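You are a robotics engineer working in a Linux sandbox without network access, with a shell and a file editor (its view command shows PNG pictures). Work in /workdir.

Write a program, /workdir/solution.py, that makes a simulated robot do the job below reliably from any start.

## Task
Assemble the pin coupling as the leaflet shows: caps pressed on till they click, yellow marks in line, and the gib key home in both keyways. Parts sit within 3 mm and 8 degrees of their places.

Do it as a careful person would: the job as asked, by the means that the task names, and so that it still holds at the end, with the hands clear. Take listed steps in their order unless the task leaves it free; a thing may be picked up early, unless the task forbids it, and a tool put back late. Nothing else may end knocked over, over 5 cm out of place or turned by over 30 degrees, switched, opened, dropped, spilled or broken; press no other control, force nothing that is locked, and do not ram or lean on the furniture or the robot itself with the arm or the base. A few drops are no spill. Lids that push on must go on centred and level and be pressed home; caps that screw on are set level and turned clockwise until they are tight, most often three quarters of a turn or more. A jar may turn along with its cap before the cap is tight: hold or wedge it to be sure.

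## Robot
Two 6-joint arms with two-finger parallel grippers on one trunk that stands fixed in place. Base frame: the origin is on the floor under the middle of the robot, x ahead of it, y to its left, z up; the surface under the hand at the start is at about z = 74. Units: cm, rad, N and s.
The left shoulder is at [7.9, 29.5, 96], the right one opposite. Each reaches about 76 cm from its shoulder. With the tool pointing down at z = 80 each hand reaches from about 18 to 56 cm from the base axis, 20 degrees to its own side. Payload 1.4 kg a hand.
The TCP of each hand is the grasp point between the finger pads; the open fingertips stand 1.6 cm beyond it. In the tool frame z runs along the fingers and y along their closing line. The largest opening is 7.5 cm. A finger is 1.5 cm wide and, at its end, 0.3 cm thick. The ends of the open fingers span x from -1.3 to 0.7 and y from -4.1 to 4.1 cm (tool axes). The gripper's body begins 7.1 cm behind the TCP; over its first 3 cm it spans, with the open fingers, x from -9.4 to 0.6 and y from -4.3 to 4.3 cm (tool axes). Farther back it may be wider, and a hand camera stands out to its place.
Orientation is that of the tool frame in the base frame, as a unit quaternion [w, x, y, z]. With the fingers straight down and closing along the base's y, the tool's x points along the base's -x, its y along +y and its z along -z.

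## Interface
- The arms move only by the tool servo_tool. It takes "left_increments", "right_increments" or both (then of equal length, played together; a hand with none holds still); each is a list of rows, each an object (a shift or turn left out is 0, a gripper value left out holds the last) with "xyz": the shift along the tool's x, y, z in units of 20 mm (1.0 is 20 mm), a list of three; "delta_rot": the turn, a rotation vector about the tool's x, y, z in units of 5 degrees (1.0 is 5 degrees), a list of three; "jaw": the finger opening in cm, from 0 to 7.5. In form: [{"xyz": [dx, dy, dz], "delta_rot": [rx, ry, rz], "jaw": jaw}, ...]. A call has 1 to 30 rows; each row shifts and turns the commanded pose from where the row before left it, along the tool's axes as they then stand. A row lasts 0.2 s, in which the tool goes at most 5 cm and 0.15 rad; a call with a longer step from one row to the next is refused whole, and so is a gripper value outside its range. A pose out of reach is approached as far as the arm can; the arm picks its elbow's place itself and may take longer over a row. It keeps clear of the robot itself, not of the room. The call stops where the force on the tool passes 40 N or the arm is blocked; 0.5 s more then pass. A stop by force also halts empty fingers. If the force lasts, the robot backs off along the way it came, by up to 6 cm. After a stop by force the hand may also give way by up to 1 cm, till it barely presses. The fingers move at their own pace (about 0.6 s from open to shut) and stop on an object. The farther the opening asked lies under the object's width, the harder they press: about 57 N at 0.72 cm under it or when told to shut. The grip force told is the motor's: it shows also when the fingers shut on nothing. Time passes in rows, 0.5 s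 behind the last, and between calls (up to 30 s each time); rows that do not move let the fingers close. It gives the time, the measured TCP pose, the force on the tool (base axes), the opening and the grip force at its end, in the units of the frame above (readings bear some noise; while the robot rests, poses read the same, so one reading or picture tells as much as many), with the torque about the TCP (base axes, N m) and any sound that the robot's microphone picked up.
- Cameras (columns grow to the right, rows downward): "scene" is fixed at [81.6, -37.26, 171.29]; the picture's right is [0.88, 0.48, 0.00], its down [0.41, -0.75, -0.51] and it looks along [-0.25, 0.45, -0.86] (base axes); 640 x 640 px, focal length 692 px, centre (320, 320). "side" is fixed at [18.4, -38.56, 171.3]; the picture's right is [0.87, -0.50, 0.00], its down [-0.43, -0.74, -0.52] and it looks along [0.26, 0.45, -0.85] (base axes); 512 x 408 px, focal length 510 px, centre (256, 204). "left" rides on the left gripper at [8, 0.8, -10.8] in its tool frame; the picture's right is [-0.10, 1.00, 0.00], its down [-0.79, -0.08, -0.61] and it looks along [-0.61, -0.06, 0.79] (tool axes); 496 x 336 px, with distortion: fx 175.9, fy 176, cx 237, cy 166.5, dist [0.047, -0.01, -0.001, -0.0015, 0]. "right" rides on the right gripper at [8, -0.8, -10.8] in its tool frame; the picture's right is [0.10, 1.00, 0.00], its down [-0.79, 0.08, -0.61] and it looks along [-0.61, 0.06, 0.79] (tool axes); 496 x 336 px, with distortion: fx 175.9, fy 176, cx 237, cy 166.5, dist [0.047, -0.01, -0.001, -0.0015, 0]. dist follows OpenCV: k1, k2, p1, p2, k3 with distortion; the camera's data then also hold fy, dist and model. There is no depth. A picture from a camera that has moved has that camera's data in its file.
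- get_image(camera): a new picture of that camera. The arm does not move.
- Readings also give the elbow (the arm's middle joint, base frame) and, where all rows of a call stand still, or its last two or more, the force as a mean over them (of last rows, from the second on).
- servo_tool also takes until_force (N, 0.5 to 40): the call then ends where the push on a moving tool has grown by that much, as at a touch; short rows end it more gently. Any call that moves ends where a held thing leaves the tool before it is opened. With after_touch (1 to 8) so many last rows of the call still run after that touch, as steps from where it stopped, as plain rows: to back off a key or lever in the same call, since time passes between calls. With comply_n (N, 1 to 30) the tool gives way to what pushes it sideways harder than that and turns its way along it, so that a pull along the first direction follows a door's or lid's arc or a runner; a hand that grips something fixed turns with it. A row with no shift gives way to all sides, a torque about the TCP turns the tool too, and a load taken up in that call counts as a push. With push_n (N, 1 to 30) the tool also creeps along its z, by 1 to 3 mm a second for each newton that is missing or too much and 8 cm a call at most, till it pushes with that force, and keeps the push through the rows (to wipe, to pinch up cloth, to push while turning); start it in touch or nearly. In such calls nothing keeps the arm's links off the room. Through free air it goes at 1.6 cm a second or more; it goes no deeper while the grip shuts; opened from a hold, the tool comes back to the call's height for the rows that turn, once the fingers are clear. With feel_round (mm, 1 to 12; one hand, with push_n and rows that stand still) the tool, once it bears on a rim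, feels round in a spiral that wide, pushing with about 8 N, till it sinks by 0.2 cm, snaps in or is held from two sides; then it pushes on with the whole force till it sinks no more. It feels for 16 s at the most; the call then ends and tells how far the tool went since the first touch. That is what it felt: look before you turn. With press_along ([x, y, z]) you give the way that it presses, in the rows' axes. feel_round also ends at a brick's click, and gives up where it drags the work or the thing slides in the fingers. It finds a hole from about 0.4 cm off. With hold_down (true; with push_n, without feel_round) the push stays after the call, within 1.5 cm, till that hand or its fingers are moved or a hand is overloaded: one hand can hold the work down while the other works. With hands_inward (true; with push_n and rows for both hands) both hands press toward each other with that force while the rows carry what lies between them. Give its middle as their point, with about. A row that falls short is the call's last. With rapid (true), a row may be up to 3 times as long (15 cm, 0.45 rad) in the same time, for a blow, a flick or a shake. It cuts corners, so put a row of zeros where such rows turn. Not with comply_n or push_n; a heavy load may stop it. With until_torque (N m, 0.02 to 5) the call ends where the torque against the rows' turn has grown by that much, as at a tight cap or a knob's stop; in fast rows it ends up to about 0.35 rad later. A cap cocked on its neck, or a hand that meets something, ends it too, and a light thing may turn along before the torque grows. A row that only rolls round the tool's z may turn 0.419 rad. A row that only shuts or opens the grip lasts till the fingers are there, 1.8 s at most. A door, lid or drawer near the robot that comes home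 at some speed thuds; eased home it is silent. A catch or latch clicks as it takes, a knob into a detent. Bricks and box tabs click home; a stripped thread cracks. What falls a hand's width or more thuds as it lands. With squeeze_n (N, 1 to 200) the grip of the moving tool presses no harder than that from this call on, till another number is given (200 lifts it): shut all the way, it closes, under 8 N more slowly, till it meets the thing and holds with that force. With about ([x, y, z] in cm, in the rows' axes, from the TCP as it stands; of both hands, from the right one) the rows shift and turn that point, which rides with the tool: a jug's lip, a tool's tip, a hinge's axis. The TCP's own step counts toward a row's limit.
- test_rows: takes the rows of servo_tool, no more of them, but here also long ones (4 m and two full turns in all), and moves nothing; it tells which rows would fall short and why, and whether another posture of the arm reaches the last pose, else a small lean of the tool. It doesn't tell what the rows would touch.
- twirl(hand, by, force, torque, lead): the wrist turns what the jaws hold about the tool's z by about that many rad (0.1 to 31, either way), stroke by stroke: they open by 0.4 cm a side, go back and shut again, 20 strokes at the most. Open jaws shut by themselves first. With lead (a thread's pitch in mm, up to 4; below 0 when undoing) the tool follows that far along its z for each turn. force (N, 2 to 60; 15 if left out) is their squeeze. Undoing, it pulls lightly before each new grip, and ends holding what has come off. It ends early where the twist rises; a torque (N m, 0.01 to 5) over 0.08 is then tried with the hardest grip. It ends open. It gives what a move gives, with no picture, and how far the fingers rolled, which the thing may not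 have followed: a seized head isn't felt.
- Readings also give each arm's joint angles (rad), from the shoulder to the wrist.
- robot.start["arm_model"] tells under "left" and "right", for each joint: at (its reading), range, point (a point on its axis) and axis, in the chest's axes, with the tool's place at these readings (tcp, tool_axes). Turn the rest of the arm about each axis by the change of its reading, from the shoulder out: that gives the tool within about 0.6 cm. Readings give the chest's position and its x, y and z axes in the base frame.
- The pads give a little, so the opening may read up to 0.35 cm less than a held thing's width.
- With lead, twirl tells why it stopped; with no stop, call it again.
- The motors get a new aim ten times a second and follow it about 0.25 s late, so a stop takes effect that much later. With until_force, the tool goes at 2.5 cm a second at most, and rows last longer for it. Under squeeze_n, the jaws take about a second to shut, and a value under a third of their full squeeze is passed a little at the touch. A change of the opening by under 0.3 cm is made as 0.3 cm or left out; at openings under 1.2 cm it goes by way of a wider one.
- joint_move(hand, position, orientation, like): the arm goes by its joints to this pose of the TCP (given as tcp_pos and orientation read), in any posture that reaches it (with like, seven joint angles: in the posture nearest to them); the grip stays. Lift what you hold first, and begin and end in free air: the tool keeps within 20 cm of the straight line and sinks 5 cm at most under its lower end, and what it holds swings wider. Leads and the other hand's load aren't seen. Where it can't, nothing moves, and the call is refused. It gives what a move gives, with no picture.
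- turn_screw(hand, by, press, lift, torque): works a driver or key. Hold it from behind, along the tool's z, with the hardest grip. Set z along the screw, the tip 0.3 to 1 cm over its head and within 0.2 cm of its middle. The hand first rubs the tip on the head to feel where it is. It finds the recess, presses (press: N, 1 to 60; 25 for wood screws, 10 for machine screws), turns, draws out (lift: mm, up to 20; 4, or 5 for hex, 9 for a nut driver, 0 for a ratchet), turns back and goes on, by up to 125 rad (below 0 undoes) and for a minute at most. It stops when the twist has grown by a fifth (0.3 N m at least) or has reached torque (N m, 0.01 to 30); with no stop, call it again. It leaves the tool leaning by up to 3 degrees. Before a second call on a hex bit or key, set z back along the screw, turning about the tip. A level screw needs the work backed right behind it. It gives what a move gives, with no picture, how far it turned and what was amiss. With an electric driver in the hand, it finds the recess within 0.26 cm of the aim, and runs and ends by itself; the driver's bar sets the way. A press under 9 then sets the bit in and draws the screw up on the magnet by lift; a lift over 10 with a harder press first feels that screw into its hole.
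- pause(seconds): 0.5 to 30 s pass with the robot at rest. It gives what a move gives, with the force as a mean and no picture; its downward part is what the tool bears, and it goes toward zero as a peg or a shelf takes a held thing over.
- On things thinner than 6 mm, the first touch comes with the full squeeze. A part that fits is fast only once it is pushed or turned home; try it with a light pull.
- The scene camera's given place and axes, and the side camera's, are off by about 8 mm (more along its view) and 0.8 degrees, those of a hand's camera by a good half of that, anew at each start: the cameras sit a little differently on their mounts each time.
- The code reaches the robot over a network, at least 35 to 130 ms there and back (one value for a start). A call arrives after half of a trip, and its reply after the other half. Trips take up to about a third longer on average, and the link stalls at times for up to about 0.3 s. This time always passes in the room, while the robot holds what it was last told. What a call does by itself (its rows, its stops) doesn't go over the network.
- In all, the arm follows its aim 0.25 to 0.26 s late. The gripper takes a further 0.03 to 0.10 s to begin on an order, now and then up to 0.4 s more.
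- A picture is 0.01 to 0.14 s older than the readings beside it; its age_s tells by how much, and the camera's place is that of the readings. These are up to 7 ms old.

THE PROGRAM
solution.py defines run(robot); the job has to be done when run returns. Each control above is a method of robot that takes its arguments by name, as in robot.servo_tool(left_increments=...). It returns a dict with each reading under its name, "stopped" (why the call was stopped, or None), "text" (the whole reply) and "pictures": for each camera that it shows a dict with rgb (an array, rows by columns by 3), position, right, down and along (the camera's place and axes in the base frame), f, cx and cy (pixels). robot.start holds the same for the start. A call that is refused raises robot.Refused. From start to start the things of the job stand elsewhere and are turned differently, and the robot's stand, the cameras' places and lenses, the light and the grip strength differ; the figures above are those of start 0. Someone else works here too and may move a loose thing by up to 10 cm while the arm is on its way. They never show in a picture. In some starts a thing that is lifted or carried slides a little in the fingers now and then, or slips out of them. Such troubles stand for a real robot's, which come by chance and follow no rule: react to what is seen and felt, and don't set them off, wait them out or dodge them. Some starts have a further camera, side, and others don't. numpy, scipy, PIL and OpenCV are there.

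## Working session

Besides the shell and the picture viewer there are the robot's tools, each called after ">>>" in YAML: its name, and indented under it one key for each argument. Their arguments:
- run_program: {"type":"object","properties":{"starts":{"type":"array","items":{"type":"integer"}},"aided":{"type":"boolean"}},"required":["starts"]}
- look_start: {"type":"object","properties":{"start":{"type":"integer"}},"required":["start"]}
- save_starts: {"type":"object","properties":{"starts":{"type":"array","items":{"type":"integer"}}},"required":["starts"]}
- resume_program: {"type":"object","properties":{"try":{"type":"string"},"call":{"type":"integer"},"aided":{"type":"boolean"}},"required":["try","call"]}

Start 0 reads:
clock: 0.0
left_tcp_pos: [32.35, 22.52, 97.64]
left_orientation: [0.0, 0.002, 1.0, -0.003]
left_ft_force: [-0.2, -1.0, -0.1]
left_ft_torque: [0.0, -0.01, -0.01]
left_grip_width: 7.5
left_finger_force: 0.1
left_joint angles: [0.236, 0.168, 0.0, 1.658, 1.314, 1.566, 0.232]
left_elbow: [12.2, 28.5, 122.0]
right_tcp_pos: [29.88, -39.54, 97.32]
right_orientation: [-0.004, 0.003, 1.0, -0.003]
right_ft_force: [0.4, 0.1, 0.6]
right_ft_torque: [0.02, -0.01, 0.03]
right_grip_width: 7.5
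right_finger_force: 0.1
right_joint angles: [-0.323, 0.103, 0.0, 1.745, 1.297, 1.58, -0.318]
right_elbow: [10.5, -31.5, 122.29]
chest position: [0.0, -0.01, 96.0]
chest axes: [[1.0, 0.0004, 0.0], [-0.0004, 1.0, 0.0], [0.0, 0.0, 1.0]]
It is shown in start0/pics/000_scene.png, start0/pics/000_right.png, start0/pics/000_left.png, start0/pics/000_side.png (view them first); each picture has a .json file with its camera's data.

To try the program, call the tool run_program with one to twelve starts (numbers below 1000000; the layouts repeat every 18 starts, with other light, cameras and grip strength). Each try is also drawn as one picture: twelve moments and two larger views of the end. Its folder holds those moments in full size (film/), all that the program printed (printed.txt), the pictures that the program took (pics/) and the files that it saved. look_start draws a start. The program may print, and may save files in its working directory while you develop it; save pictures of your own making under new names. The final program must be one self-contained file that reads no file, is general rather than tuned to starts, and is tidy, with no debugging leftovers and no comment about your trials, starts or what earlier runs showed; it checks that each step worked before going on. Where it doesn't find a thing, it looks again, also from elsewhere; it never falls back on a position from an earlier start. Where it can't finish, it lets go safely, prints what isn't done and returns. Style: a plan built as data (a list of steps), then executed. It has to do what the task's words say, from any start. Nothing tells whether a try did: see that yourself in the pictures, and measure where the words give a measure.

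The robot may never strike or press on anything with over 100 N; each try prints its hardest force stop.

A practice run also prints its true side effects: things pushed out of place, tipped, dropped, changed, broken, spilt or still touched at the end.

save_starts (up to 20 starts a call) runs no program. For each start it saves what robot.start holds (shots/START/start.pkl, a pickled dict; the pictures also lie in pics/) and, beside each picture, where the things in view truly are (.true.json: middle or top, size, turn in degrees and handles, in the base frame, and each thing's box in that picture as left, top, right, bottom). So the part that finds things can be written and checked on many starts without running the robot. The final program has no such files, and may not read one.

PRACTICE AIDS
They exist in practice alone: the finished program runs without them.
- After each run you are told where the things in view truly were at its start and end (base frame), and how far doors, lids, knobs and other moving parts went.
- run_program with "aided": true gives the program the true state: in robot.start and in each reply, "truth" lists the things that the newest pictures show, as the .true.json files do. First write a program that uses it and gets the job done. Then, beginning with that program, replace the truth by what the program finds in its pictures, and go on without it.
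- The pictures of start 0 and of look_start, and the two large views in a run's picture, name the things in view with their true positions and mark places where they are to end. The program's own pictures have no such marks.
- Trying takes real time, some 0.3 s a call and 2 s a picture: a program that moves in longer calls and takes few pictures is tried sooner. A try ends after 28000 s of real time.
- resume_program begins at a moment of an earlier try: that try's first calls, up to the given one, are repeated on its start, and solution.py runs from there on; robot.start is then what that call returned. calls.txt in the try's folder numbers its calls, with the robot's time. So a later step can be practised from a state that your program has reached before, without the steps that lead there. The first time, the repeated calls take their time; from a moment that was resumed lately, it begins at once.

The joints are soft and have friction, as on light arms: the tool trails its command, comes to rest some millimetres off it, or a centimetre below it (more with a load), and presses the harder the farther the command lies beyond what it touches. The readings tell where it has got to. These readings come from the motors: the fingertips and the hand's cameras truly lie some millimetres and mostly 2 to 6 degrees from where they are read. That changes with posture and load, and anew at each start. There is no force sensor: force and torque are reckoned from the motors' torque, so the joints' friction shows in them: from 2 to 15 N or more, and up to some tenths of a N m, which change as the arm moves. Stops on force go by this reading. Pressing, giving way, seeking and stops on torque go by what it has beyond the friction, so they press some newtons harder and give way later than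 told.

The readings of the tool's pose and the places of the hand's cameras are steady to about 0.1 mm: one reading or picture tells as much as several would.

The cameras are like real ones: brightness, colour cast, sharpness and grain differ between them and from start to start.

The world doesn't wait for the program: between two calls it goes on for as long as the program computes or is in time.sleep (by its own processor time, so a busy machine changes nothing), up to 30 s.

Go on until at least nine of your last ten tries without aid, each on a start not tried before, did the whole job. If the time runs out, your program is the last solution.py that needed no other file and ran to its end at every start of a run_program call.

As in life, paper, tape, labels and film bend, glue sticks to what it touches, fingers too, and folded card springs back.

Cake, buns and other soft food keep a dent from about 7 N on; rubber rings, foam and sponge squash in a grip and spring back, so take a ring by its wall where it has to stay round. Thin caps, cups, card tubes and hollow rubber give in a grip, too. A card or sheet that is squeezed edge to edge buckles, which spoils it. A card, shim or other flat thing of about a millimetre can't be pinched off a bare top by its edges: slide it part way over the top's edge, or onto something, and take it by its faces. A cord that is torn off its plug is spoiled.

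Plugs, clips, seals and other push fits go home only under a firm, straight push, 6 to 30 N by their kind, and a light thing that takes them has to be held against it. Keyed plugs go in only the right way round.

```bash
cd /workdir; ls -laR . | head -50; cat start0/pics/*.json; nproc; python3 --version
```

```text
.:
total 16
drwxr-xr-x  4 agent agent 4096 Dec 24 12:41 .
drwxr-xr-x 22 root  root  4096 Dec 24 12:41 ..
drwxr-xr-x  2 agent agent 4096 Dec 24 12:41 pics
drwxr-xr-x  3 agent agent 4096 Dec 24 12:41 start0

./pics:
total 8
drwxr-xr-x 2 agent agent 4096 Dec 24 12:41 .
drwxr-xr-x 4 agent agent 4096 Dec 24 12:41 ..

./start0:
total 12
drwxr-xr-x 3 agent agent 4096 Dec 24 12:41 .
drwxr-xr-x 4 agent agent 4096 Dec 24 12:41 ..
drwxr-xr-x 2 agent agent 4096 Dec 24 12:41 pics

./start0/pics:
total 1504
drwxr-xr-x 2 agent agent   4096 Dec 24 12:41 .
drwxr-xr-x 3 agent agent   4096 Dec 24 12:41 ..
-rw-r--r-- 1 agent agent    272 Jan  1  1970 000_left.json
-rw-r--r-- 1 agent agent 229329 Jan  1  1970 000_left.png
-rw-r--r-- 1 agent agent    273 Jan  1  1970 000_right.json
-rw-r--r-- 1 agent agent 254787 Jan  1  1970 000_right.png
-rw-r--r-- 1 agent agent    194 Jan  1  1970 000_scene.json
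-rw-r--r-- 1 agent agent 661253 Jan  1  1970 000_scene.png
-rw-r--r-- 1 agent agent    193 Jan  1  1970 000_side.json
-rw-r--r-- 1 agent agent 361373 Jan  1  1970 000_side.png
{"position": [24.37, 23.38, 108.44], "right": [0.102, 0.9948, -0.0071], "down": [0.7869, -0.0762, 0.6124], "along": [0.6086, -0.068, -0.7905], "f": 175.9, "cx": 237.0, "cy": 166.5, "fy": 176.0, "dist": [0.047, -0.01, -0.001, -0.0015, 0], "model": "radial", "age_s": 0.016}{"position": [21.96, -40.25, 108.21], "right": [-0.0922, 0.9957, -0.007], "down": [0.7917, 0.0776, 0.6059], "along": [0.6038, 0.0503, -0.7955], "f": 175.9, "cx": 237.0, "cy": 166.5, "fy": 176.0, "dist": [0.047, -0.01, -0.001, -0.0015, 0], "model": "radial", "age_s": 0.028}{"position": [81.6, -37.26, 171.29], "right": [0.8761, 0.4821, 0.0], "down": [0.4141, -0.7525, -0.5121], "along": [-0.2469, 0.4487, -0.8589], "f": 691.6, "cx": 320.0, "cy": 320.0, "age_s": 0.04}{"position": [18.4, -38.56, 171.3], "right": [0.8653, -0.5013, 0.0], "down": [-0.427, -0.7369, -0.524], "along": [0.2627, 0.4534, -0.8517], "f": 510.2, "cx": 256.0, "cy": 204.0, "age_s": 0.036}2
Python 3.13.15
```

View /workdir/start0/pics/000_scene.png

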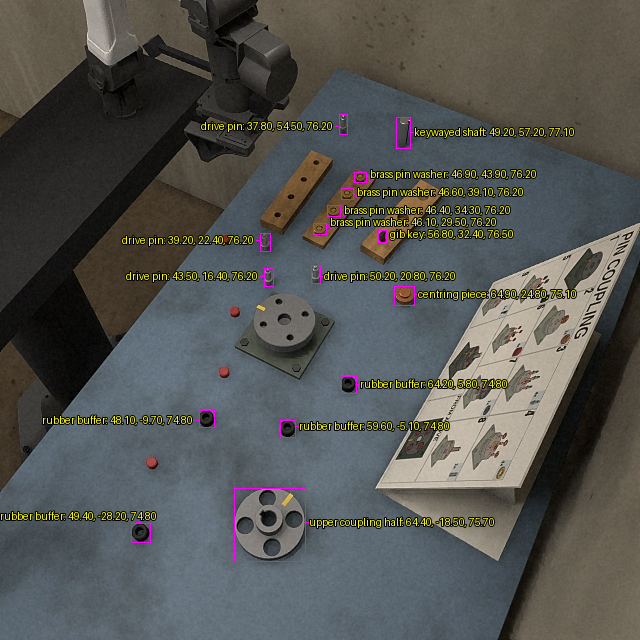

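View /workdir/start0/pics/000_right.png

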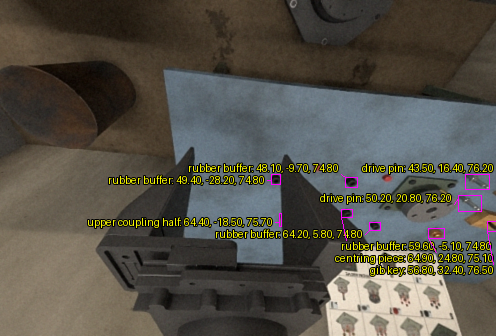

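View /workdir/start0/pics/000_left.png

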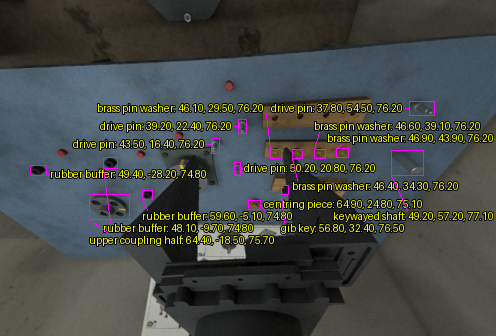

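View /workdir/start0/pics/000_side.png

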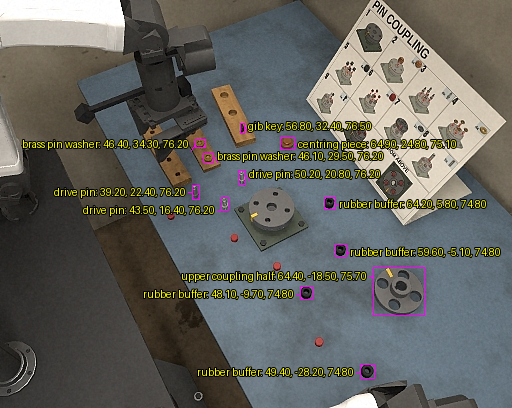

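>>> save_starts:
  starts: [0,1,2,3,4,5,6,7,8,9,10,11,12,13,14,15,16,17]

```text
shots/0: start.pkl, pics/000_scene.true.json, pics/000_right.true.json, pics/000_left.true.json, pics/000_side.true.json
shots/1: start.pkl, pics/000_scene.true.json, pics/000_right.true.json, pics/000_left.true.json, pics/000_side.true.json
shots/2: start.pkl, pics/000_scene.true.json, pics/000_right.true.json, pics/000_left.true.json, pics/000_side.true.json
shots/3: start.pkl, pics/000_scene.true.json, pics/000_right.true.json, pics/000_left.true.json, pics/000_side.true.json
shots/4: start.pkl, pics/000_scene.true.json, pics/000_right.true.json, pics/000_left.true.json, pics/000_side.true.json
shots/5: start.pkl, pics/000_scene.true.json, pics/000_right.true.json, pics/000_left.true.json, pics/000_side.true.json
shots/6: start.pkl, pics/000_scene.true.json, pics/000_right.true.json, pics/000_left.true.json, pics/000_side.true.json
shots/7: start.pkl, pics/000_scene.true.json, pics/000_right.true.json, pics/000_left.true.json, pics/000_side.true.json
shots/8: start.pkl, pics/000_scene.true.json, pics/000_right.true.json, pics/000_left.true.json, pics/000_side.true.json
shots/9: start.pkl, pics/000_scene.true.json, pics/000_right.true.json, pics/000_left.true.json, pics/000_side.true.json
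shots/10: start.pkl, pics/000_scene.true.json, pics/000_right.true.json, pics/000_left.true.json, pics/000_side.true.json
shots/11: start.pkl, pics/000_scene.true.json, pics/000_right.true.json, pics/000_left.true.json, pics/000_side.true.json
shots/12: start.pkl, pics/000_scene.true.json, pics/000_right.true.json, pics/000_left.true.json, pics/000_side.true.json
shots/13: start.pkl, pics/000_scene.true.json, pics/000_right.true.json, pics/000_left.true.json, pics/000_side.true.json
shots/14: start.pkl, pics/000_scene.true.json, pics/000_right.true.json, pics/000_left.true.json, pics/000_side.true.json
shots/15: start.pkl, pics/000_scene.true.json, pics/000_right.true.json, pics/000_left.true.json, pics/000_side.true.json
shots/16: start.pkl, pics/000_scene.true.json, pics/000_right.true.json, pics/000_left.true.json, pics/000_side.true.json
shots/17: start.pkl, pics/000_scene.true.json, pics/000_right.true.json, pics/000_left.true.json, pics/000_side.true.json
```

>>> look_start:
  start: 1

```text
clock: 0.0
left_tcp_pos: [24.71, 47.73, 97.54]
left_orientation: [0.0, -0.003, 1.0, 0.004]
left_ft_force: [0.0, 0.4, 0.5]
left_ft_torque: [0.02, 0.0, 0.01]
left_grip_width: 7.49
left_finger_force: 0.0
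left_joint angles: [-0.651, 0.068, 0.0, 1.773, 1.295, 1.578, -0.646]
left_elbow: [8.99, 32.29, 122.29]
right_tcp_pos: [26.23, -7.41, 100.36]
right_orientation: [0.0, -0.003, 1.0, 0.003]
right_ft_force: [0.9, 0.9, 0.1]
right_ft_torque: [-0.01, -0.01, -0.01]
right_grip_width: 7.49
right_finger_force: 0.1
right_joint angles: [0.74, 0.239, 0.0, 1.463, 1.435, 1.566, 0.735]
right_elbow: [12.1, -24.39, 121.69]
chest position: [0.02, 0.0, 96.0]
chest axes: [[1.0, 0.0004, 0.0], [-0.0004, 1.0, 0.0], [0.0, 0.0, 1.0]]
pictures: runs/002_start1/pics/000_scene.png, runs/002_start1/pics/000_right.png, runs/002_start1/pics/000_left.png, runs/002_start1/pics/000_side.png
```

```bash
cd /workdir; ls shots/*/pics | head -40; for i in $(seq 0 17); do ls shots/$i/pics | grep -c side; done | tr '\n' ' '; cat shots/0/pics/000_scene.true.json; python3 -c "
import pickle
d=pickle.load(open('shots/0/start.pkl','rb'))
for k,v in d.items():
    if k=='pictures':
        for c,p in v.items(): print(c,{kk:(vv if kk!='rgb' else vv.shape) for kk,vv in p.items()})
    else: print(k,repr(v))
"
```

```text
shots/0/pics:
000_left.json
000_left.png
000_left.true.json
000_right.json
000_right.png
000_right.true.json
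000_scene.json
000_scene.png
000_scene.true.json
000_side.json
000_side.png
000_side.true.json

shots/1/pics:
000_left.json
000_left.png
000_left.true.json
000_right.json
000_right.png
000_right.true.json
000_scene.json
000_scene.png
000_scene.true.json
000_side.json
000_side.png
000_side.true.json

shots/10/pics:
000_left.json
000_left.png
000_left.true.json
000_right.json
000_right.png
000_right.true.json
000_scene.json
000_scene.png
000_scene.true.json
000_side.json
000_side.png
3 3 3 3 3 3 3 3 3 3 3 3 3 3 3 3 3 3 {"time_s": 0.0, "things": [{"name": "drive pin", "centre": [50.2, 20.8, 76.2], "size": [1.6, 1.6, 4.5], "yaw": 7.0, "tilt": 0, "foot_top_z": [74.0, 78.5], "box": [311, 265, 320, 283]}, {"name": "brass pin washer", "centre": [46.9, 43.9, 76.2], "size": [2.2, 2.2, 0.4], "yaw": -93.0, "tilt": 0, "foot_top_z": [76.0, 76.4], "box": [354, 172, 366, 182]}, {"name": "rubber buffer", "centre": [64.2, 5.8, 74.8], "size": [2.2, 2.2, 1.6], "yaw": -58.0, "tilt": 0, "foot_top_z": [74.0, 75.6], "box": [341, 376, 356, 393]}, {"name": "drive pin", "centre": [37.8, 54.5, 76.2], "size": [1.6, 1.6, 4.5], "yaw": -46.0, "tilt": 0, "foot_top_z": [74.0, 78.5], "box": [339, 114, 347, 134]}, {"name": "brass pin washer", "centre": [46.6, 39.1, 76.2], "size": [2.2, 2.2, 0.4], "yaw": -93.0, "tilt": 0, "foot_top_z": [76.0, 76.4], "box": [341, 188, 353, 199]}, {"name": "rubber buffer", "centre": [49.4, -28.2, 74.8], "size": [2.2, 2.2, 1.6], "yaw": 151.0, "tilt": 0, "foot_top_z": [74.0, 75.6], "box": [131, 523, 150, 542]}, {"name": "drive pin", "centre": [39.2, 22.4, 76.2], "size": [1.6, 1.6, 4.5], "yaw": -52.0, "tilt": 0, "foot_top_z": [74.0, 78.5], "box": [260, 233, 270, 251]}, {"name": "brass pin washer", "centre": [46.4, 34.3, 76.2], "size": [2.2, 2.2, 0.4], "yaw": -93.0, "tilt": 0, "foot_top_z":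 [76.0, 76.4], "box": [327, 205, 340, 216]}, {"name": "rubber buffer", "centre": [59.6, -5.1, 74.8], "size": [2.2, 2.2, 1.6], "yaw": 113.0, "tilt": 0, "foot_top_z": [74.0, 75.6], "box": [280, 420, 295, 437]}, {"name": "drive pin", "centre": [43.5, 16.4, 76.2], "size": [1.6, 1.6, 4.5], "yaw": -126.0, "tilt": 0, "foot_top_z": [74.0, 78.5], "box": [264, 268, 273, 286]}, {"name": "brass pin washer", "centre": [46.1, 29.5, 76.2], "size": [2.2, 2.2, 0.4], "yaw": -93.0, "tilt": 0, "foot_top_z": [76.0, 76.4], "box": [313, 223, 326, 234]}, {"name": "rubber buffer", "centre": [48.1, -9.7, 74.8], "size": [2.2, 2.2, 1.6], "yaw": 7.0, "tilt": 0, "foot_top_z": [74.0, 75.6], "box": [199, 410, 214, 427]}, {"name": "centring piece", "centre": [64.9, 24.8, 75.1], "size": [3.2, 3.2, 2.2], "yaw": 125.0, "tilt": 0, "foot_top_z": [74.0, 76.2], "box": [394, 286, 414, 305]}, {"name": "upper coupling half", "centre": [64.4, -18.5, 75.7], "size": [9.8, 9.8, 3.4], "yaw": 171.0, "tilt": 0, "foot_top_z": [74.0, 77.4], "box": [234, 488, 305, 561]}, {"name": "keywayed shaft", "centre": [49.2, 57.2, 77.1], "size": [1.9, 2.0, 6.2], "yaw": 2.0, "tilt": 0, "foot_top_z": [74.0, 80.2], "box": [396, 117, 410, 148]}, {"name": "gib key", "centre": [56.8, 32.4, 76.5], "size": [1.4, 0.6, 3.9], "yaw": -99.0, "tilt": 2, "foot_top_z": [74.6, 78.5], "box": [378, 230, 386, 242]}]}stopped None
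text 'clock: 0.0\nleft_tcp_pos: [32.35, 22.52, 97.64]\nleft_orientation: [0.0, 0.002, 1.0, -0.003]\nleft_ft_force: [-0.2, -1.0, -0.1]\nleft_ft_torque: [0.0, -0.01, -0.01]\nleft_grip_width: 7.5\nleft_finger_force: 0.1\nleft_joint angles: [0.236, 0.168, 0.0, 1.658, 1.314, 1.566, 0.232]\nleft_elbow: [12.2, 28.5, 122.0]\nright_tcp_pos: [29.88, -39.54, 97.32]\nright_orientation: [-0.004, 0.003, 1.0, -0.003]\nright_ft_force: [0.4, 0.1, 0.6]\nright_ft_torque: [0.02, -0.01, 0.03]\nright_grip_width: 7.5\nright_finger_force: 0.1\nright_joint angles: [-0.323, 0.103, 0.0, 1.745, 1.297, 1.58, -0.318]\nright_elbow: [10.5, -31.5, 122.29]\nchest position: [0.0, -0.01, 96.0]\nchest axes: [[1.0, 0.0004, 0.0], [-0.0004, 1.0, 0.0], [0.0, 0.0, 1.0]]'
clock 0.0
left_tcp_pos [32.35, 22.52, 97.64]
left_orientation [0.0, 0.002, 1.0, -0.003]
left_ft_force [-0.2, -1.0, -0.1]
left_ft_torque [0.0, -0.01, -0.01]
left_grip_width 7.5
left_finger_force 0.1
left_joint angles [0.236, 0.168, 0.0, 1.658, 1.314, 1.566, 0.232]
left_elbow [12.2, 28.5, 122.0]
right_tcp_pos [29.88, -39.54, 97.32]
right_orientation [-0.004, 0.003, 1.0, -0.003]
right_ft_force [0.4, 0.1, 0.6]
right_ft_torque [0.02, -0.01, 0.03]
right_grip_width 7.5
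right_finger_force 0.1
right_joint angles [-0.323, 0.103, 0.0, 1.745, 1.297, 1.58, -0.318]
right_elbow [10.5, -31.5, 122.29]
chest position [0.0, -0.01, 96.0]
chest axes [[1.0, 0.0004, 0.0], [-0.0004, 1.0, 0.0], [0.0, 0.0, 1.0]]
scene {'position': array([ 81.6 , -37.26, 171.29]), 'right': array([0.8761, 0.4821, 0.    ]), 'down': array([ 0.4141, -0.7525, -0.5121]), 'along': array([-0.2469,  0.4487, -0.8589]), 'f': 691.6, 'cx': 320.0, 'cy': 320.0, 'age_s': 0.04, 'rgb': (640, 640, 3)}
right {'position': array([ 21.96, -40.25, 108.21]), 'right': array([-0.0922,  0.9957, -0.007 ]), 'down': array([0.7917, 0.0776, 0.6059]), 'along': array([ 0.6038,  0.0503, -0.7955]), 'f': 175.9, 'cx': 237.0, 'cy': 166.5, 'fy': 176.0, 'dist': array([ 0.047 , -0.01  , -0.001 , -0.0015,  0.    ]), 'model': 'radial', 'age_s': 0.028, 'rgb': (336, 496, 3)}
left {'position': array([ 24.37,  23.38, 108.44]), 'right': array([ 0.102 ,  0.9948, -0.0071]), 'down': array([ 0.7869, -0.0762,  0.6124]), 'along': array([ 0.6086, -0.068 , -0.7905]), 'f': 175.9, 'cx': 237.0, 'cy': 166.5, 'fy': 176.0, 'dist': array([ 0.047 , -0.01  , -0.001 , -0.0015,  0.    ]), 'model': 'radial', 'age_s': 0.016, 'rgb': (336, 496, 3)}
side {'position': array([ 18.4 , -38.56, 171.3 ]), 'right': array([ 0.8653, -0.5013,  0.    ]), 'down': array([-0.427 , -0.7369, -0.524 ]), 'along': array([ 0.2627,  0.4534, -0.8517]), 'f': 510.2, 'cx': 256.0, 'cy': 204.0, 'age_s': 0.036, 'rgb': (408, 512, 3)}
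arm_model {'left': {'at': [0.23614, 0.16773, 0.0, 1.65789, 1.31423, 1.56469, 0.2323], 'range': [[-2.58309, 3.01942], [-1.53589, 2.05949], [0.0, 0.0], [0.03491, 3.05433], [-1.53589, 1.53589], [0.03491, 3.10669], [-2.05949, 2.05949]], 'point': [[6.0, 30.0, -4.09], [7.94, 29.53, 0.0], [7.94, 29.53, 0.0], [12.23, 28.5, 26.03], [36.75, 22.6, 25.66], [40.6, 21.67, 18.26], [36.76, 22.58, 14.73]], 'axis': [[0.0, 0.0, -1.0], [0.2339, 0.9723, 0.0], [0.0, 0.0, 0.0], [0.2339, 0.9723, 0.0], [0.2339, 0.9723, 0.0], [0.9723, -0.2339, 0.0017], [-0.0002, 0.0063, 1.0]], 'slides': [False, False, False, False, False, False, False], 'tcp': [32.37, 22.51, 1.63], 'tool_axes': [[-1.0, 0.0038, -0.0002], [0.0038, 1.0, -0.0063], [0.0002, -0.0063, -1.0]]}, 'right': {'at': [-0.32219, 0.1035, 0.0, 1.74463, 1.29713, 1.57935, -0.3173], 'range': [[-2.58309, 3.01942], [-1.53589, 2.05949], [0.0, 0.0], [0.03491, 3.05433], [-1.53589, 1.53589], [0.03491, 3.10669], [-2.05949, 2.05949]], 'point': [[6.0, -30.0, -4.09], [7.9, -30.63, 0.0], [7.9, -30.63, 0.0], [10.48, -31.49, 26.26], [34.4, -39.47, 25.32], [38.11, -40.72, 17.91], [34.35, -39.49, 14.39]], 'axis': [[0.0, 0.0, 1.0], [0.3166, 0.9486, 0.0], [0.0, 0.0, 0.0], [0.3166, 0.9486, 0.0], [0.3166, 0.9486, 0.0], [-0.9486, 0.3166, 0.0038], [-0.0063, -0.007, -1.0]], 'slides': [False, False, False, False, False, False, False], 'tcp': [29.86, -39.56, 1.32], 'tool_axes': [[-1.0, 0.0048, 0.0063], [0.0047, 1.0, -0.007], [-0.0063, -0.007, -1.0]]}}
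```

View /workdir/runs/002_start1/pics/000_scene.png

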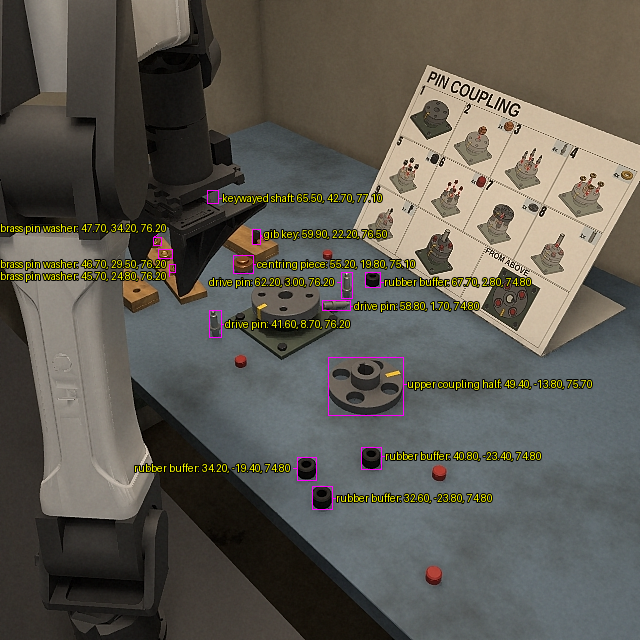

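```bash
cd /workdir; mkdir -p v; python3 -c "
from PIL import Image
for g in range(5):
    im=Image.new('RGB',(1280,1280))
    for k in range(4):
        i=g*4+k
        if i>17: break
        im.paste(Image.open(f'shots/{i}/pics/000_scene.png'),((k%2)*640,(k//2)*640))
    im.save(f'v/scenes{g}.png')
"
python3 - <<'E'
import json,pickle
for i in range(18):
    d=pickle.load(open(f'/workdir/shots/{i}/start.pkl','rb'))
    T={}
    for c in ['scene','side','left','right']:
        for t in json.load(open(f'/workdir/shots/{i}/pics/000_{c}.true.json'))['things']:
            T[(t['name'],tuple(t['centre']))]=t
    print('==',i,d['left_tcp_pos'],d['right_tcp_pos'],[ (c,d['pictures'][c]['position'].tolist(),d['pictures'][c]['f'],d['pictures'][c]['rgb'].shape[:2]) for c in ('scene','side')])
    names=sorted(set(k[0] for k in T))
    for n in names:
        print('  ',n,[(k[1],t['tilt']) if t['tilt'] else k[1] for k,t in T.items() if k[0]==n],[t['size'] for k,t in T.items() if k[0]==n][0])
E
```

```text
== 0 [32.35, 22.52, 97.64] [29.88, -39.54, 97.32] [('scene', [81.6, -37.26, 171.29], 691.6, (640, 640)), ('side', [18.4, -38.56, 171.3], 510.2, (408, 512))]
   brass pin washer [(46.9, 43.9, 76.2), (46.6, 39.1, 76.2), (46.4, 34.3, 76.2), (46.1, 29.5, 76.2)] [2.2, 2.2, 0.4]
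   centring piece [(64.9, 24.8, 75.1)] [3.2, 3.2, 2.2]
   drive pin [(50.2, 20.8, 76.2), (37.8, 54.5, 76.2), (39.2, 22.4, 76.2), (43.5, 16.4, 76.2)] [1.6, 1.6, 4.5]
   gib key [((56.8, 32.4, 76.5), 2)] [1.4, 0.6, 3.9]
   keywayed shaft [(49.2, 57.2, 77.1)] [1.9, 2.0, 6.2]
   rubber buffer [(64.2, 5.8, 74.8), (49.4, -28.2, 74.8), (59.6, -5.1, 74.8), (48.1, -9.7, 74.8)] [2.2, 2.2, 1.6]
   upper coupling half [(64.4, -18.5, 75.7)] [9.8, 9.8, 3.4]
== 1 [24.71, 47.73, 97.54] [26.23, -7.41, 100.36] [('scene', [-2.94, -64.0, 138.5], 738.4, (640, 640)), ('side', [81.87, -55.07, 149.95], 457.0, (408, 512))]
   brass pin washer [(47.7, 34.2, 76.2), (46.7, 29.5, 76.2), (45.7, 24.8, 76.2), (44.8, 20.1, 76.2)] [2.2, 2.2, 0.4]
   centring piece [(55.2, 19.8, 75.1)] [3.2, 3.2, 2.2]
   drive pin [(29.3, 29.2, 76.2), (62.2, 3.0, 76.2), (41.6, 8.7, 76.2), ((58.8, 1.7, 74.8), 104)] [1.6, 1.6, 4.5]
   gib key [((59.9, 22.2, 76.5), 2)] [1.4, 0.6, 3.9]
   keywayed shaft [(65.5, 42.7, 77.1)] [1.9, 2.0, 6.2]
   rubber buffer [(34.2, -19.4, 74.8), (67.7, 2.8, 74.8), (40.8, -23.4, 74.8), (32.6, -23.8, 74.8)] [2.2, 2.2, 1.6]
   upper coupling half [(49.4, -13.8, 75.7)] [9.8, 9.8, 3.4]
== 2 [28.99, 41.88, 97.5] [36.13, -25.61, 97.63] [('scene', [80.54, 39.86, 166.47], 628.9, (640, 640)), ('side', [10.27, 3.68, 181.03], 425.4, (408, 512))]
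   brass pin washer [(39.4, 27.2, 76.2), (39.8, 22.4, 76.2), (40.3, 17.6, 76.2), (40.7, 12.9, 76.2)] [2.2, 2.2, 0.4]
   centring piece [(49.1, 10.7, 75.1)] [3.2, 3.2, 2.2]
   drive pin [(58.6, -6.1, 76.2), (46.2, 4.6, 76.2), (60.1, 23.0, 76.2), (60.1, 5.5, 76.2)] [1.6, 1.6, 4.5]
   gib key [((53.4, 12.7, 76.5), 2)] [1.4, 0.6, 3.9]
   keywayed shaft [(39.3, 2.7, 77.1)] [1.9, 2.0, 6.2]
   rubber buffer [(53.7, 5.2, 74.8), (36.1, -4.9, 74.8), (53.9, -44.6, 74.8), (34.2, -48.9, 74.8)] [2.2, 2.2, 1.6]
   upper coupling half [(34.1, -21.8, 75.7)] [9.8, 9.8, 3.4]
== 3 [27.63, 43.78, 97.49] [27.56, -18.79, 101.95] [('scene', [28.47, 26.94, 180.14], 719.0, (640, 640)), ('side', [78.88, -87.85, 179.71], 560.5, (408, 512))]
   brass pin washer [(49.5, 27.3, 76.2), (49.2, 22.5, 76.2), (49.0, 17.7, 76.2), (48.7, 13.0, 76.2)] [2.2, 2.2, 0.4]
   centring piece [(66.5, 2.2, 75.1)] [3.2, 3.2, 2.2]
   drive pin [(43.6, 11.6, 76.2), (34.7, 0.8, 76.2), (68.2, 20.7, 76.2), (39.2, -22.0, 76.2)] [1.6, 1.6, 4.5]
   gib key [((56.1, 8.4, 76.5), 2)] [1.4, 0.6, 3.9]
   keywayed shaft [(69.3, 15.5, 77.1)] [1.9, 2.0, 6.2]
   rubber buffer [(34.3, -25.3, 74.8), (54.7, -42.9, 74.8), (48.8, -22.7, 74.8), (33.3, -38.9, 74.8)] [2.2, 2.2, 1.6]
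   upper coupling half [(60.6, -28.7, 75.7)] [9.8, 9.8, 3.4]
== 4 [27.82, 43.93, 97.53] [28.41, -17.54, 100.61] [('scene', [82.74, -54.68, 165.81], 721.3, (640, 640)), ('side', [9.33, 40.07, 170.3], 393.4, (408, 512))]
   brass pin washer [(49.6, 21.8, 76.2), (48.8, 17.0, 76.2), (48.1, 12.3, 76.2), (47.4, 7.6, 76.2)] [2.2, 2.2, 0.4]
   centring piece [(46.1, -3.4, 75.1)] [3.2, 3.2, 2.2]
   drive pin [((43.3, 7.3, 75.0), 75), (45.3, -13.0, 77.0), (37.0, -6.0, 76.2), (41.1, -5.6, 76.2)] [1.6, 1.6, 4.5]
   gib key [((57.5, 12.5, 76.5), 2)] [1.4, 0.6, 3.9]
   keywayed shaft [(64.6, 1.6, 77.1)] [1.9, 2.0, 6.2]
   rubber buffer [(38.4, -45.6, 74.8), (38.8, -52.5, 74.8), (62.4, -12.9, 74.8), (64.1, -36.6, 74.8)] [2.2, 2.2, 1.6]
   upper coupling half [(47.4, -39.2, 75.7)] [9.8, 9.8, 3.4]
== 5 [26.63, 6.04, 97.65] [29.27, -16.11, 97.63] [('scene', [62.31, 46.77, 158.36], 617.3, (640, 640)), ('side', [13.88, -89.97, 109.15], 542.5, (408, 512))]
   brass pin washer [(38.0, 28.2, 76.2), (38.0, 23.4, 76.2), (38.0, 18.6, 76.2), (38.0, 13.8, 76.2)] [2.2, 2.2, 0.4]
   centring piece [(28.8, 5.8, 75.1)] [3.2, 3.2, 2.2]
   drive pin [(64.2, 13.4, 76.2), (34.2, 6.3, 76.2), (21.7, 20.9, 76.2), (54.8, 30.4, 76.2)] [1.6, 1.6, 4.5]
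   gib key [((45.8, 14.0, 76.5), 2)] [1.4, 0.6, 3.9]
   keywayed shaft [(49.5, -0.4, 77.1)] [1.9, 2.0, 6.2]
   rubber buffer [(21.7, -3.4, 74.8), (21.7, -41.5, 74.8), (43.7, -32.0, 74.8), (29.3, -11.1, 74.8)] [2.2, 2.2, 1.6]
   upper coupling half [(32.7, -21.5, 75.7)] [9.8, 9.8, 3.4]
== 6 [24.59, 47.76, 97.51] [27.43, -44.35, 100.3] [('scene', [92.09, 50.9, 159.48], 756.2, (640, 640)), ('side', [34.14, 23.15, 184.59], 477.9, (408, 512))]
   brass pin washer [(52.2, 24.6, 76.2), (52.3, 19.8, 76.2), (52.5, 15.0, 76.2), (52.6, 10.2, 76.2)] [2.2, 2.2, 0.4]
   centring piece [(50.5, 39.0, 75.1)] [3.2, 3.2, 2.2]
   drive pin [(69.8, 10.8, 76.2), (49.2, 30.7, 76.2), (42.5, 9.7, 76.2), (40.0, -6.8, 76.2)] [1.6, 1.6, 4.5]
   gib key [((63.0, 24.6, 76.5), 2)] [1.4, 0.6, 3.9]
   keywayed shaft [(51.9, 44.7, 77.1)] [1.9, 2.0, 6.2]
   rubber buffer [(41.7, -37.6, 74.8), (46.3, -26.1, 74.8), (38.5, -12.9, 74.8), (54.9, -27.2, 74.8)] [2.2, 2.2, 1.6]
   upper coupling half [(60.9, -17.4, 75.7)] [9.8, 9.8, 3.4]
== 7 [32.03, 9.52, 97.65] [30.41, -13.76, 100.46] [('scene', [5.55, -83.31, 147.96], 587.9, (640, 640)), ('side', [74.39, -115.56, 167.95], 560.5, (408, 512))]
   brass pin washer [(48.6, 25.8, 76.2), (48.9, 21.0, 76.2), (49.3, 16.2, 76.2), (49.6, 11.4, 76.2)] [2.2, 2.2, 0.4]
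   centring piece [(66.5, 24.7, 75.1)] [3.2, 3.2, 2.2]
   drive pin [(33.1, 25.9, 76.2), (51.7, 4.9, 76.2), (42.3, 23.5, 76.2), (55.8, 27.7, 76.2)] [1.6, 1.6, 4.5]
   gib key [((68.6, -2.5, 76.5), 2)] [1.4, 0.6, 3.9]
   keywayed shaft [(61.6, -12.5, 77.1)] [1.9, 2.0, 6.2]
   rubber buffer [(49.6, -0.3, 74.8), (41.1, -13.6, 74.8), (31.8, -36.4, 74.8), (37.6, -19.3, 74.8)] [2.2, 2.2, 1.6]
   upper coupling half [(54.9, -49.5, 75.7)] [9.8, 9.8, 3.4]
== 8 [31.22, 11.99, 97.64] [30.09, -14.45, 97.64] [('scene', [11.96, -106.11, 110.89], 794.5, (640, 640)), ('side', [70.4, 31.13, 166.2], 414.4, (408, 512))]
   brass pin washer [(37.7, 17.3, 76.2), (36.8, 12.6, 76.2), (35.9, 7.9, 76.2), (35.1, 3.1, 76.2)] [2.2, 2.2, 0.4]
   centring piece [(38.1, 23.8, 75.1)] [3.2, 3.2, 2.2]
   drive pin [(62.2, 22.7, 76.2), (50.9, -10.8, 76.2), (30.7, -10.1, 76.2), (44.3, -21.0, 77.0)] [1.6, 1.6, 4.5]
   gib key [((49.0, 4.2, 76.5), 2)] [1.4, 0.6, 3.9]
   keywayed shaft [(43.1, 20.4, 77.1)] [1.9, 2.0, 6.2]
   rubber buffer [(32.4, -36.4, 74.8), (48.4, -32.0, 74.8), (53.5, -27.9, 74.8), (43.2, -38.4, 74.8)] [2.2, 2.2, 1.6]
   upper coupling half [(41.3, -55.8, 75.7)] [9.8, 9.8, 3.4]
== 9 [30.47, 25.22, 102.76] [29.39, -40.64, 97.42] [('scene', [82.96, -65.28, 143.17], 872.2, (640, 640)), ('side', [25.89, -1.37, 181.15], 434.5, (408, 512))]
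   brass pin washer [(45.1, 30.2, 76.2), (46.4, 25.5, 76.2), (47.8, 20.9, 76.2), (49.1, 16.3, 76.2)] [2.2, 2.2, 0.4]
   centring piece [(65.5, 39.3, 75.1)] [3.2, 3.2, 2.2]
   drive pin [(69.0, 32.5, 76.2), (43.9, 41.5, 76.2), (63.9, 22.3, 76.2), (34.8, 0.7, 76.2)] [1.6, 1.6, 4.5]
   gib key [((58.7, 28.8, 76.5), 2)] [1.4, 0.6, 3.9]
   keywayed shaft [(42.3, 10.5, 77.1)] [1.9, 2.0, 6.2]
   rubber buffer [(35.8, -11.8, 74.8), (47.0, -25.1, 74.8), (52.3, -6.0, 74.8), (40.8, -20.5, 74.8)] [2.2, 2.2, 1.6]
   upper coupling half [(50.9, -15.7, 75.7)] [9.8, 9.8, 3.4]
== 10 [32.09, 23.18, 102.41] [28.94, -41.3, 97.65] [('scene', [72.06, 51.12, 159.95], 607.5, (640, 640)), ('side', [4.79, -74.41, 186.18], 560.5, (408, 512))]
   brass pin washer [(45.5, 36.8, 76.2), (45.3, 32.0, 76.2), (45.1, 27.2, 76.2), (44.9, 22.4, 76.2)] [2.2, 2.2, 0.4]
   centring piece [((60.3, 19.6, 75.4), 43)] [3.2, 3.2, 2.2]
   drive pin [(50.6, 8.3, 76.2), (36.0, 7.7, 76.2), (31.4, 21.8, 76.2), (56.3, 39.3, 76.2)] [1.6, 1.6, 4.5]
   gib key [((65.6, 17.4, 76.5), 2)] [1.4, 0.6, 3.9]
   keywayed shaft [(53.0, 32.4, 77.1)] [1.9, 2.0, 6.2]
   rubber buffer [(66.3, 9.1, 74.8), (45.8, -42.0, 74.8), (40.2, 4.5, 74.8), (49.9, -20.4, 74.8)] [2.2, 2.2, 1.6]
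   upper coupling half [(63.9, -14.8, 75.7)] [9.8, 9.8, 3.4]
== 11 [29.7, 15.18, 97.64] [25.95, -45.97, 100.6] [('scene', [74.94, 30.52, 168.73], 649.1, (640, 640)), ('side', [25.2, -63.61, 168.76], 360.9, (408, 512))]
   brass pin washer [(46.4, 23.8, 76.2), (46.8, 19.0, 76.2), (47.1, 14.3, 76.2), (47.5, 9.5, 76.2)] [2.2, 2.2, 0.4]
   centring piece [(59.6, 29.5, 75.1)] [3.2, 3.2, 2.2]
   drive pin [(37.8, 1.4, 76.2), (53.9, 27.9, 76.2), (28.6, -4.1, 76.2), (46.7, 3.0, 76.2)] [1.6, 1.6, 4.5]
   gib key [((59.2, 6.6, 76.5), 2)] [1.4, 0.6, 3.9]
   keywayed shaft [(57.1, -3.6, 77.1)] [1.9, 2.0, 6.2]
   rubber buffer [(59.7, -25.7, 74.8), (40.1, -15.1, 74.8), (47.4, -31.6, 74.8), (42.2, -53.0, 74.8)] [2.2, 2.2, 1.6]
   upper coupling half [(58.6, -15.5, 75.7)] [9.8, 9.8, 3.4]
== 12 [31.23, 24.35, 97.61] [31.92, -9.88, 97.64] [('scene', [86.58, -61.06, 138.16], 674.3, (640, 640)), ('side', [8.28, 27.59, 210.45], 560.5, (408, 512))]
   brass pin washer [(50.1, 40.3, 76.2), (48.5, 35.8, 76.2), (46.8, 31.3, 76.2), (45.2, 26.8, 76.2)] [2.2, 2.2, 0.4]
   centring piece [((52.7, 11.2, 75.4), 43)] [3.2, 3.2, 2.2]
   drive pin [(76.8, 31.0, 76.2), (59.3, 43.9, 76.2), (41.2, 17.1, 76.2), (32.2, 34.2, 76.2)] [1.6, 1.6, 4.5]
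   gib key [((62.7, 16.3, 76.5), 2)] [1.4, 0.6, 3.9]
   keywayed shaft [(49.7, 51.2, 77.1)] [1.9, 2.0, 6.2]
   rubber buffer [(43.6, 12.3, 74.8), (39.9, -32.1, 74.8), (59.0, -15.8, 74.8), (40.2, 5.9, 74.8)] [2.2, 2.2, 1.6]
   upper coupling half [(47.9, -22.2, 75.7)] [9.8, 9.8, 3.4]
== 13 [33.48, 20.99, 97.61] [29.19, -41.34, 97.47] [('scene', [64.91, -71.1, 152.79], 640.4, (640, 640)), ('side', [6.64, -69.59, 200.1], 560.5, (408, 512))]
   brass pin washer [(49.2, 32.0, 76.2), (49.1, 27.2, 76.2), (48.9, 22.4, 76.2), (48.8, 17.6, 76.2)] [2.2, 2.2, 0.4]
   centring piece [(64.5, 16.2, 75.1)] [3.2, 3.2, 2.2]
   drive pin [(45.9, 10.4, 76.2), (32.7, 15.0, 76.2), (42.2, -3.2, 76.2), (30.7, 5.9, 76.2)] [1.6, 1.6, 4.5]
   gib key [((60.3, 23.5, 76.5), 2)] [1.4, 0.6, 3.9]
   keywayed shaft [(49.9, 45.3, 77.1)] [1.9, 2.0, 6.2]
   rubber buffer [(41.7, -36.7, 74.8), (33.3, -7.8, 74.8), (30.3, -0.3, 74.8), (40.3, -45.0, 74.8)] [2.2, 2.2, 1.6]
   upper coupling half [(59.3, -37.4, 75.7)] [9.8, 9.8, 3.4]
== 14 [25.32, 10.17, 102.0] [26.46, -45.35, 102.23] [('scene', [87.1, -46.33, 163.12], 599.0, (640, 640)), ('side', [24.55, -63.35, 165.97], 391.4, (408, 512))]
   brass pin washer [(48.6, 33.0, 76.2), (48.6, 28.2, 76.2), (48.6, 23.4, 76.2), (48.6, 18.6, 76.2)] [2.2, 2.2, 0.4]
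   centring piece [(67.3, 2.6, 75.1)] [3.2, 3.2, 2.2]
   drive pin [(31.3, 25.2, 76.2), (40.1, 7.8, 76.2), (33.9, 3.9, 76.2), (38.5, -9.8, 76.2)] [1.6, 1.6, 4.5]
   gib key [((56.5, 4.4, 76.5), 2)] [1.4, 0.6, 3.9]
   keywayed shaft [(67.3, 20.7, 77.1)] [1.9, 2.0, 6.2]
   rubber buffer [(51.2, -50.7, 74.8), (67.4, -17.9, 74.8), (40.4, -14.3, 74.8), (35.1, -18.2, 74.8)] [2.2, 2.2, 1.6]
   upper coupling half [(54.6, -37.3, 75.7)] [9.8, 9.8, 3.4]
== 15 [34.32, 19.57, 97.64] [32.15, -9.61, 97.64] [('scene', [52.63, -74.92, 142.93], 729.2, (640, 640)), ('side', [12.96, 32.72, 215.17], 491.9, (408, 512))]
   brass pin washer [(46.2, 37.3, 76.2), (46.4, 32.5, 76.2), (46.5, 27.7, 76.2), (46.7, 22.9, 76.2)] [2.2, 2.2, 0.4]
   centring piece [(31.8, 31.9, 75.1)] [3.2, 3.2, 2.2]
   drive pin [(32.8, 11.5, 76.2), (71.0, 38.1, 76.2), (35.9, 38.9, 76.2), (55.0, 8.7, 76.2)] [1.6, 1.6, 4.5]
   gib key [((68.1, 18.6, 76.5), 2)] [1.4, 0.6, 3.9]
   keywayed shaft [(53.1, 37.0, 77.1)] [1.9, 2.0, 6.2]
   rubber buffer [(53.0, -12.9, 74.8), (36.0, 2.5, 74.8), (54.7, -18.9, 74.8), (36.4, -28.0, 74.8)] [2.2, 2.2, 1.6]
   upper coupling half [(53.4, -28.4, 75.7)] [9.8, 9.8, 3.4]
== 16 [35.47, 25.94, 97.66] [26.74, -6.04, 97.6] [('scene', [49.94, -104.77, 169.76], 879.2, (640, 640)), ('side', [1.33, -83.88, 116.64], 478.3, (408, 512))]
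   brass pin washer [(41.9, 36.3, 76.2), (42.0, 31.5, 76.2), (42.1, 26.7, 76.2), (42.1, 21.9, 76.2)] [2.2, 2.2, 0.4]
   centring piece [(60.6, 13.4, 75.1)] [3.2, 3.2, 2.2]
   drive pin [(60.3, 24.1, 76.2), (55.5, 8.9, 76.2), (27.3, 8.1, 76.2), (43.6, -5.8, 76.2)] [1.6, 1.6, 4.5]
   gib key [((50.3, 23.9, 76.5), 2)] [1.4, 0.6, 3.9]
   keywayed shaft [(57.1, 44.9, 77.1)] [1.9, 2.0, 6.2]
   rubber buffer [(38.0, -8.7, 74.8), (50.8, -23.9, 74.8), (33.8, 6.1, 74.8), (35.1, -45.7, 74.8)] [2.2, 2.2, 1.6]
   upper coupling half [(57.2, -7.1, 75.7)] [9.8, 9.8, 3.4]
== 17 [25.48, 9.75, 102.07] [30.58, -13.75, 97.68] [('scene', [86.97, -38.22, 164.15], 647.0, (640, 640)), ('side', [26.54, 42.91, 164.12], 469.2, (408, 512))]
   brass pin washer [(48.6, 29.4, 76.2), (47.7, 24.7, 76.2), (46.9, 20.0, 76.2), (46.0, 15.3, 76.2)] [2.2, 2.2, 0.4]
   centring piece [(30.4, 18.2, 75.1)] [3.2, 3.2, 2.2]
   drive pin [(64.0, 1.6, 76.2), (35.4, -8.9, 76.2), (53.0, 8.9, 76.2), (32.5, 23.0, 76.2)] [1.6, 1.6, 4.5]
   gib key [((59.4, 10.3, 76.5), 2)] [1.4, 0.6, 3.9]
   keywayed shaft [(39.0, -2.0, 77.1)] [1.9, 2.0, 6.2]
   rubber buffer [(48.8, -49.7, 74.8), (37.4, -23.2, 74.8), (60.1, -21.9, 74.8), (39.7, -9.4, 74.8)] [2.2, 2.2, 1.6]
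   upper coupling half [(47.9, -22.0, 75.7)] [9.8, 9.8, 3.4]
```

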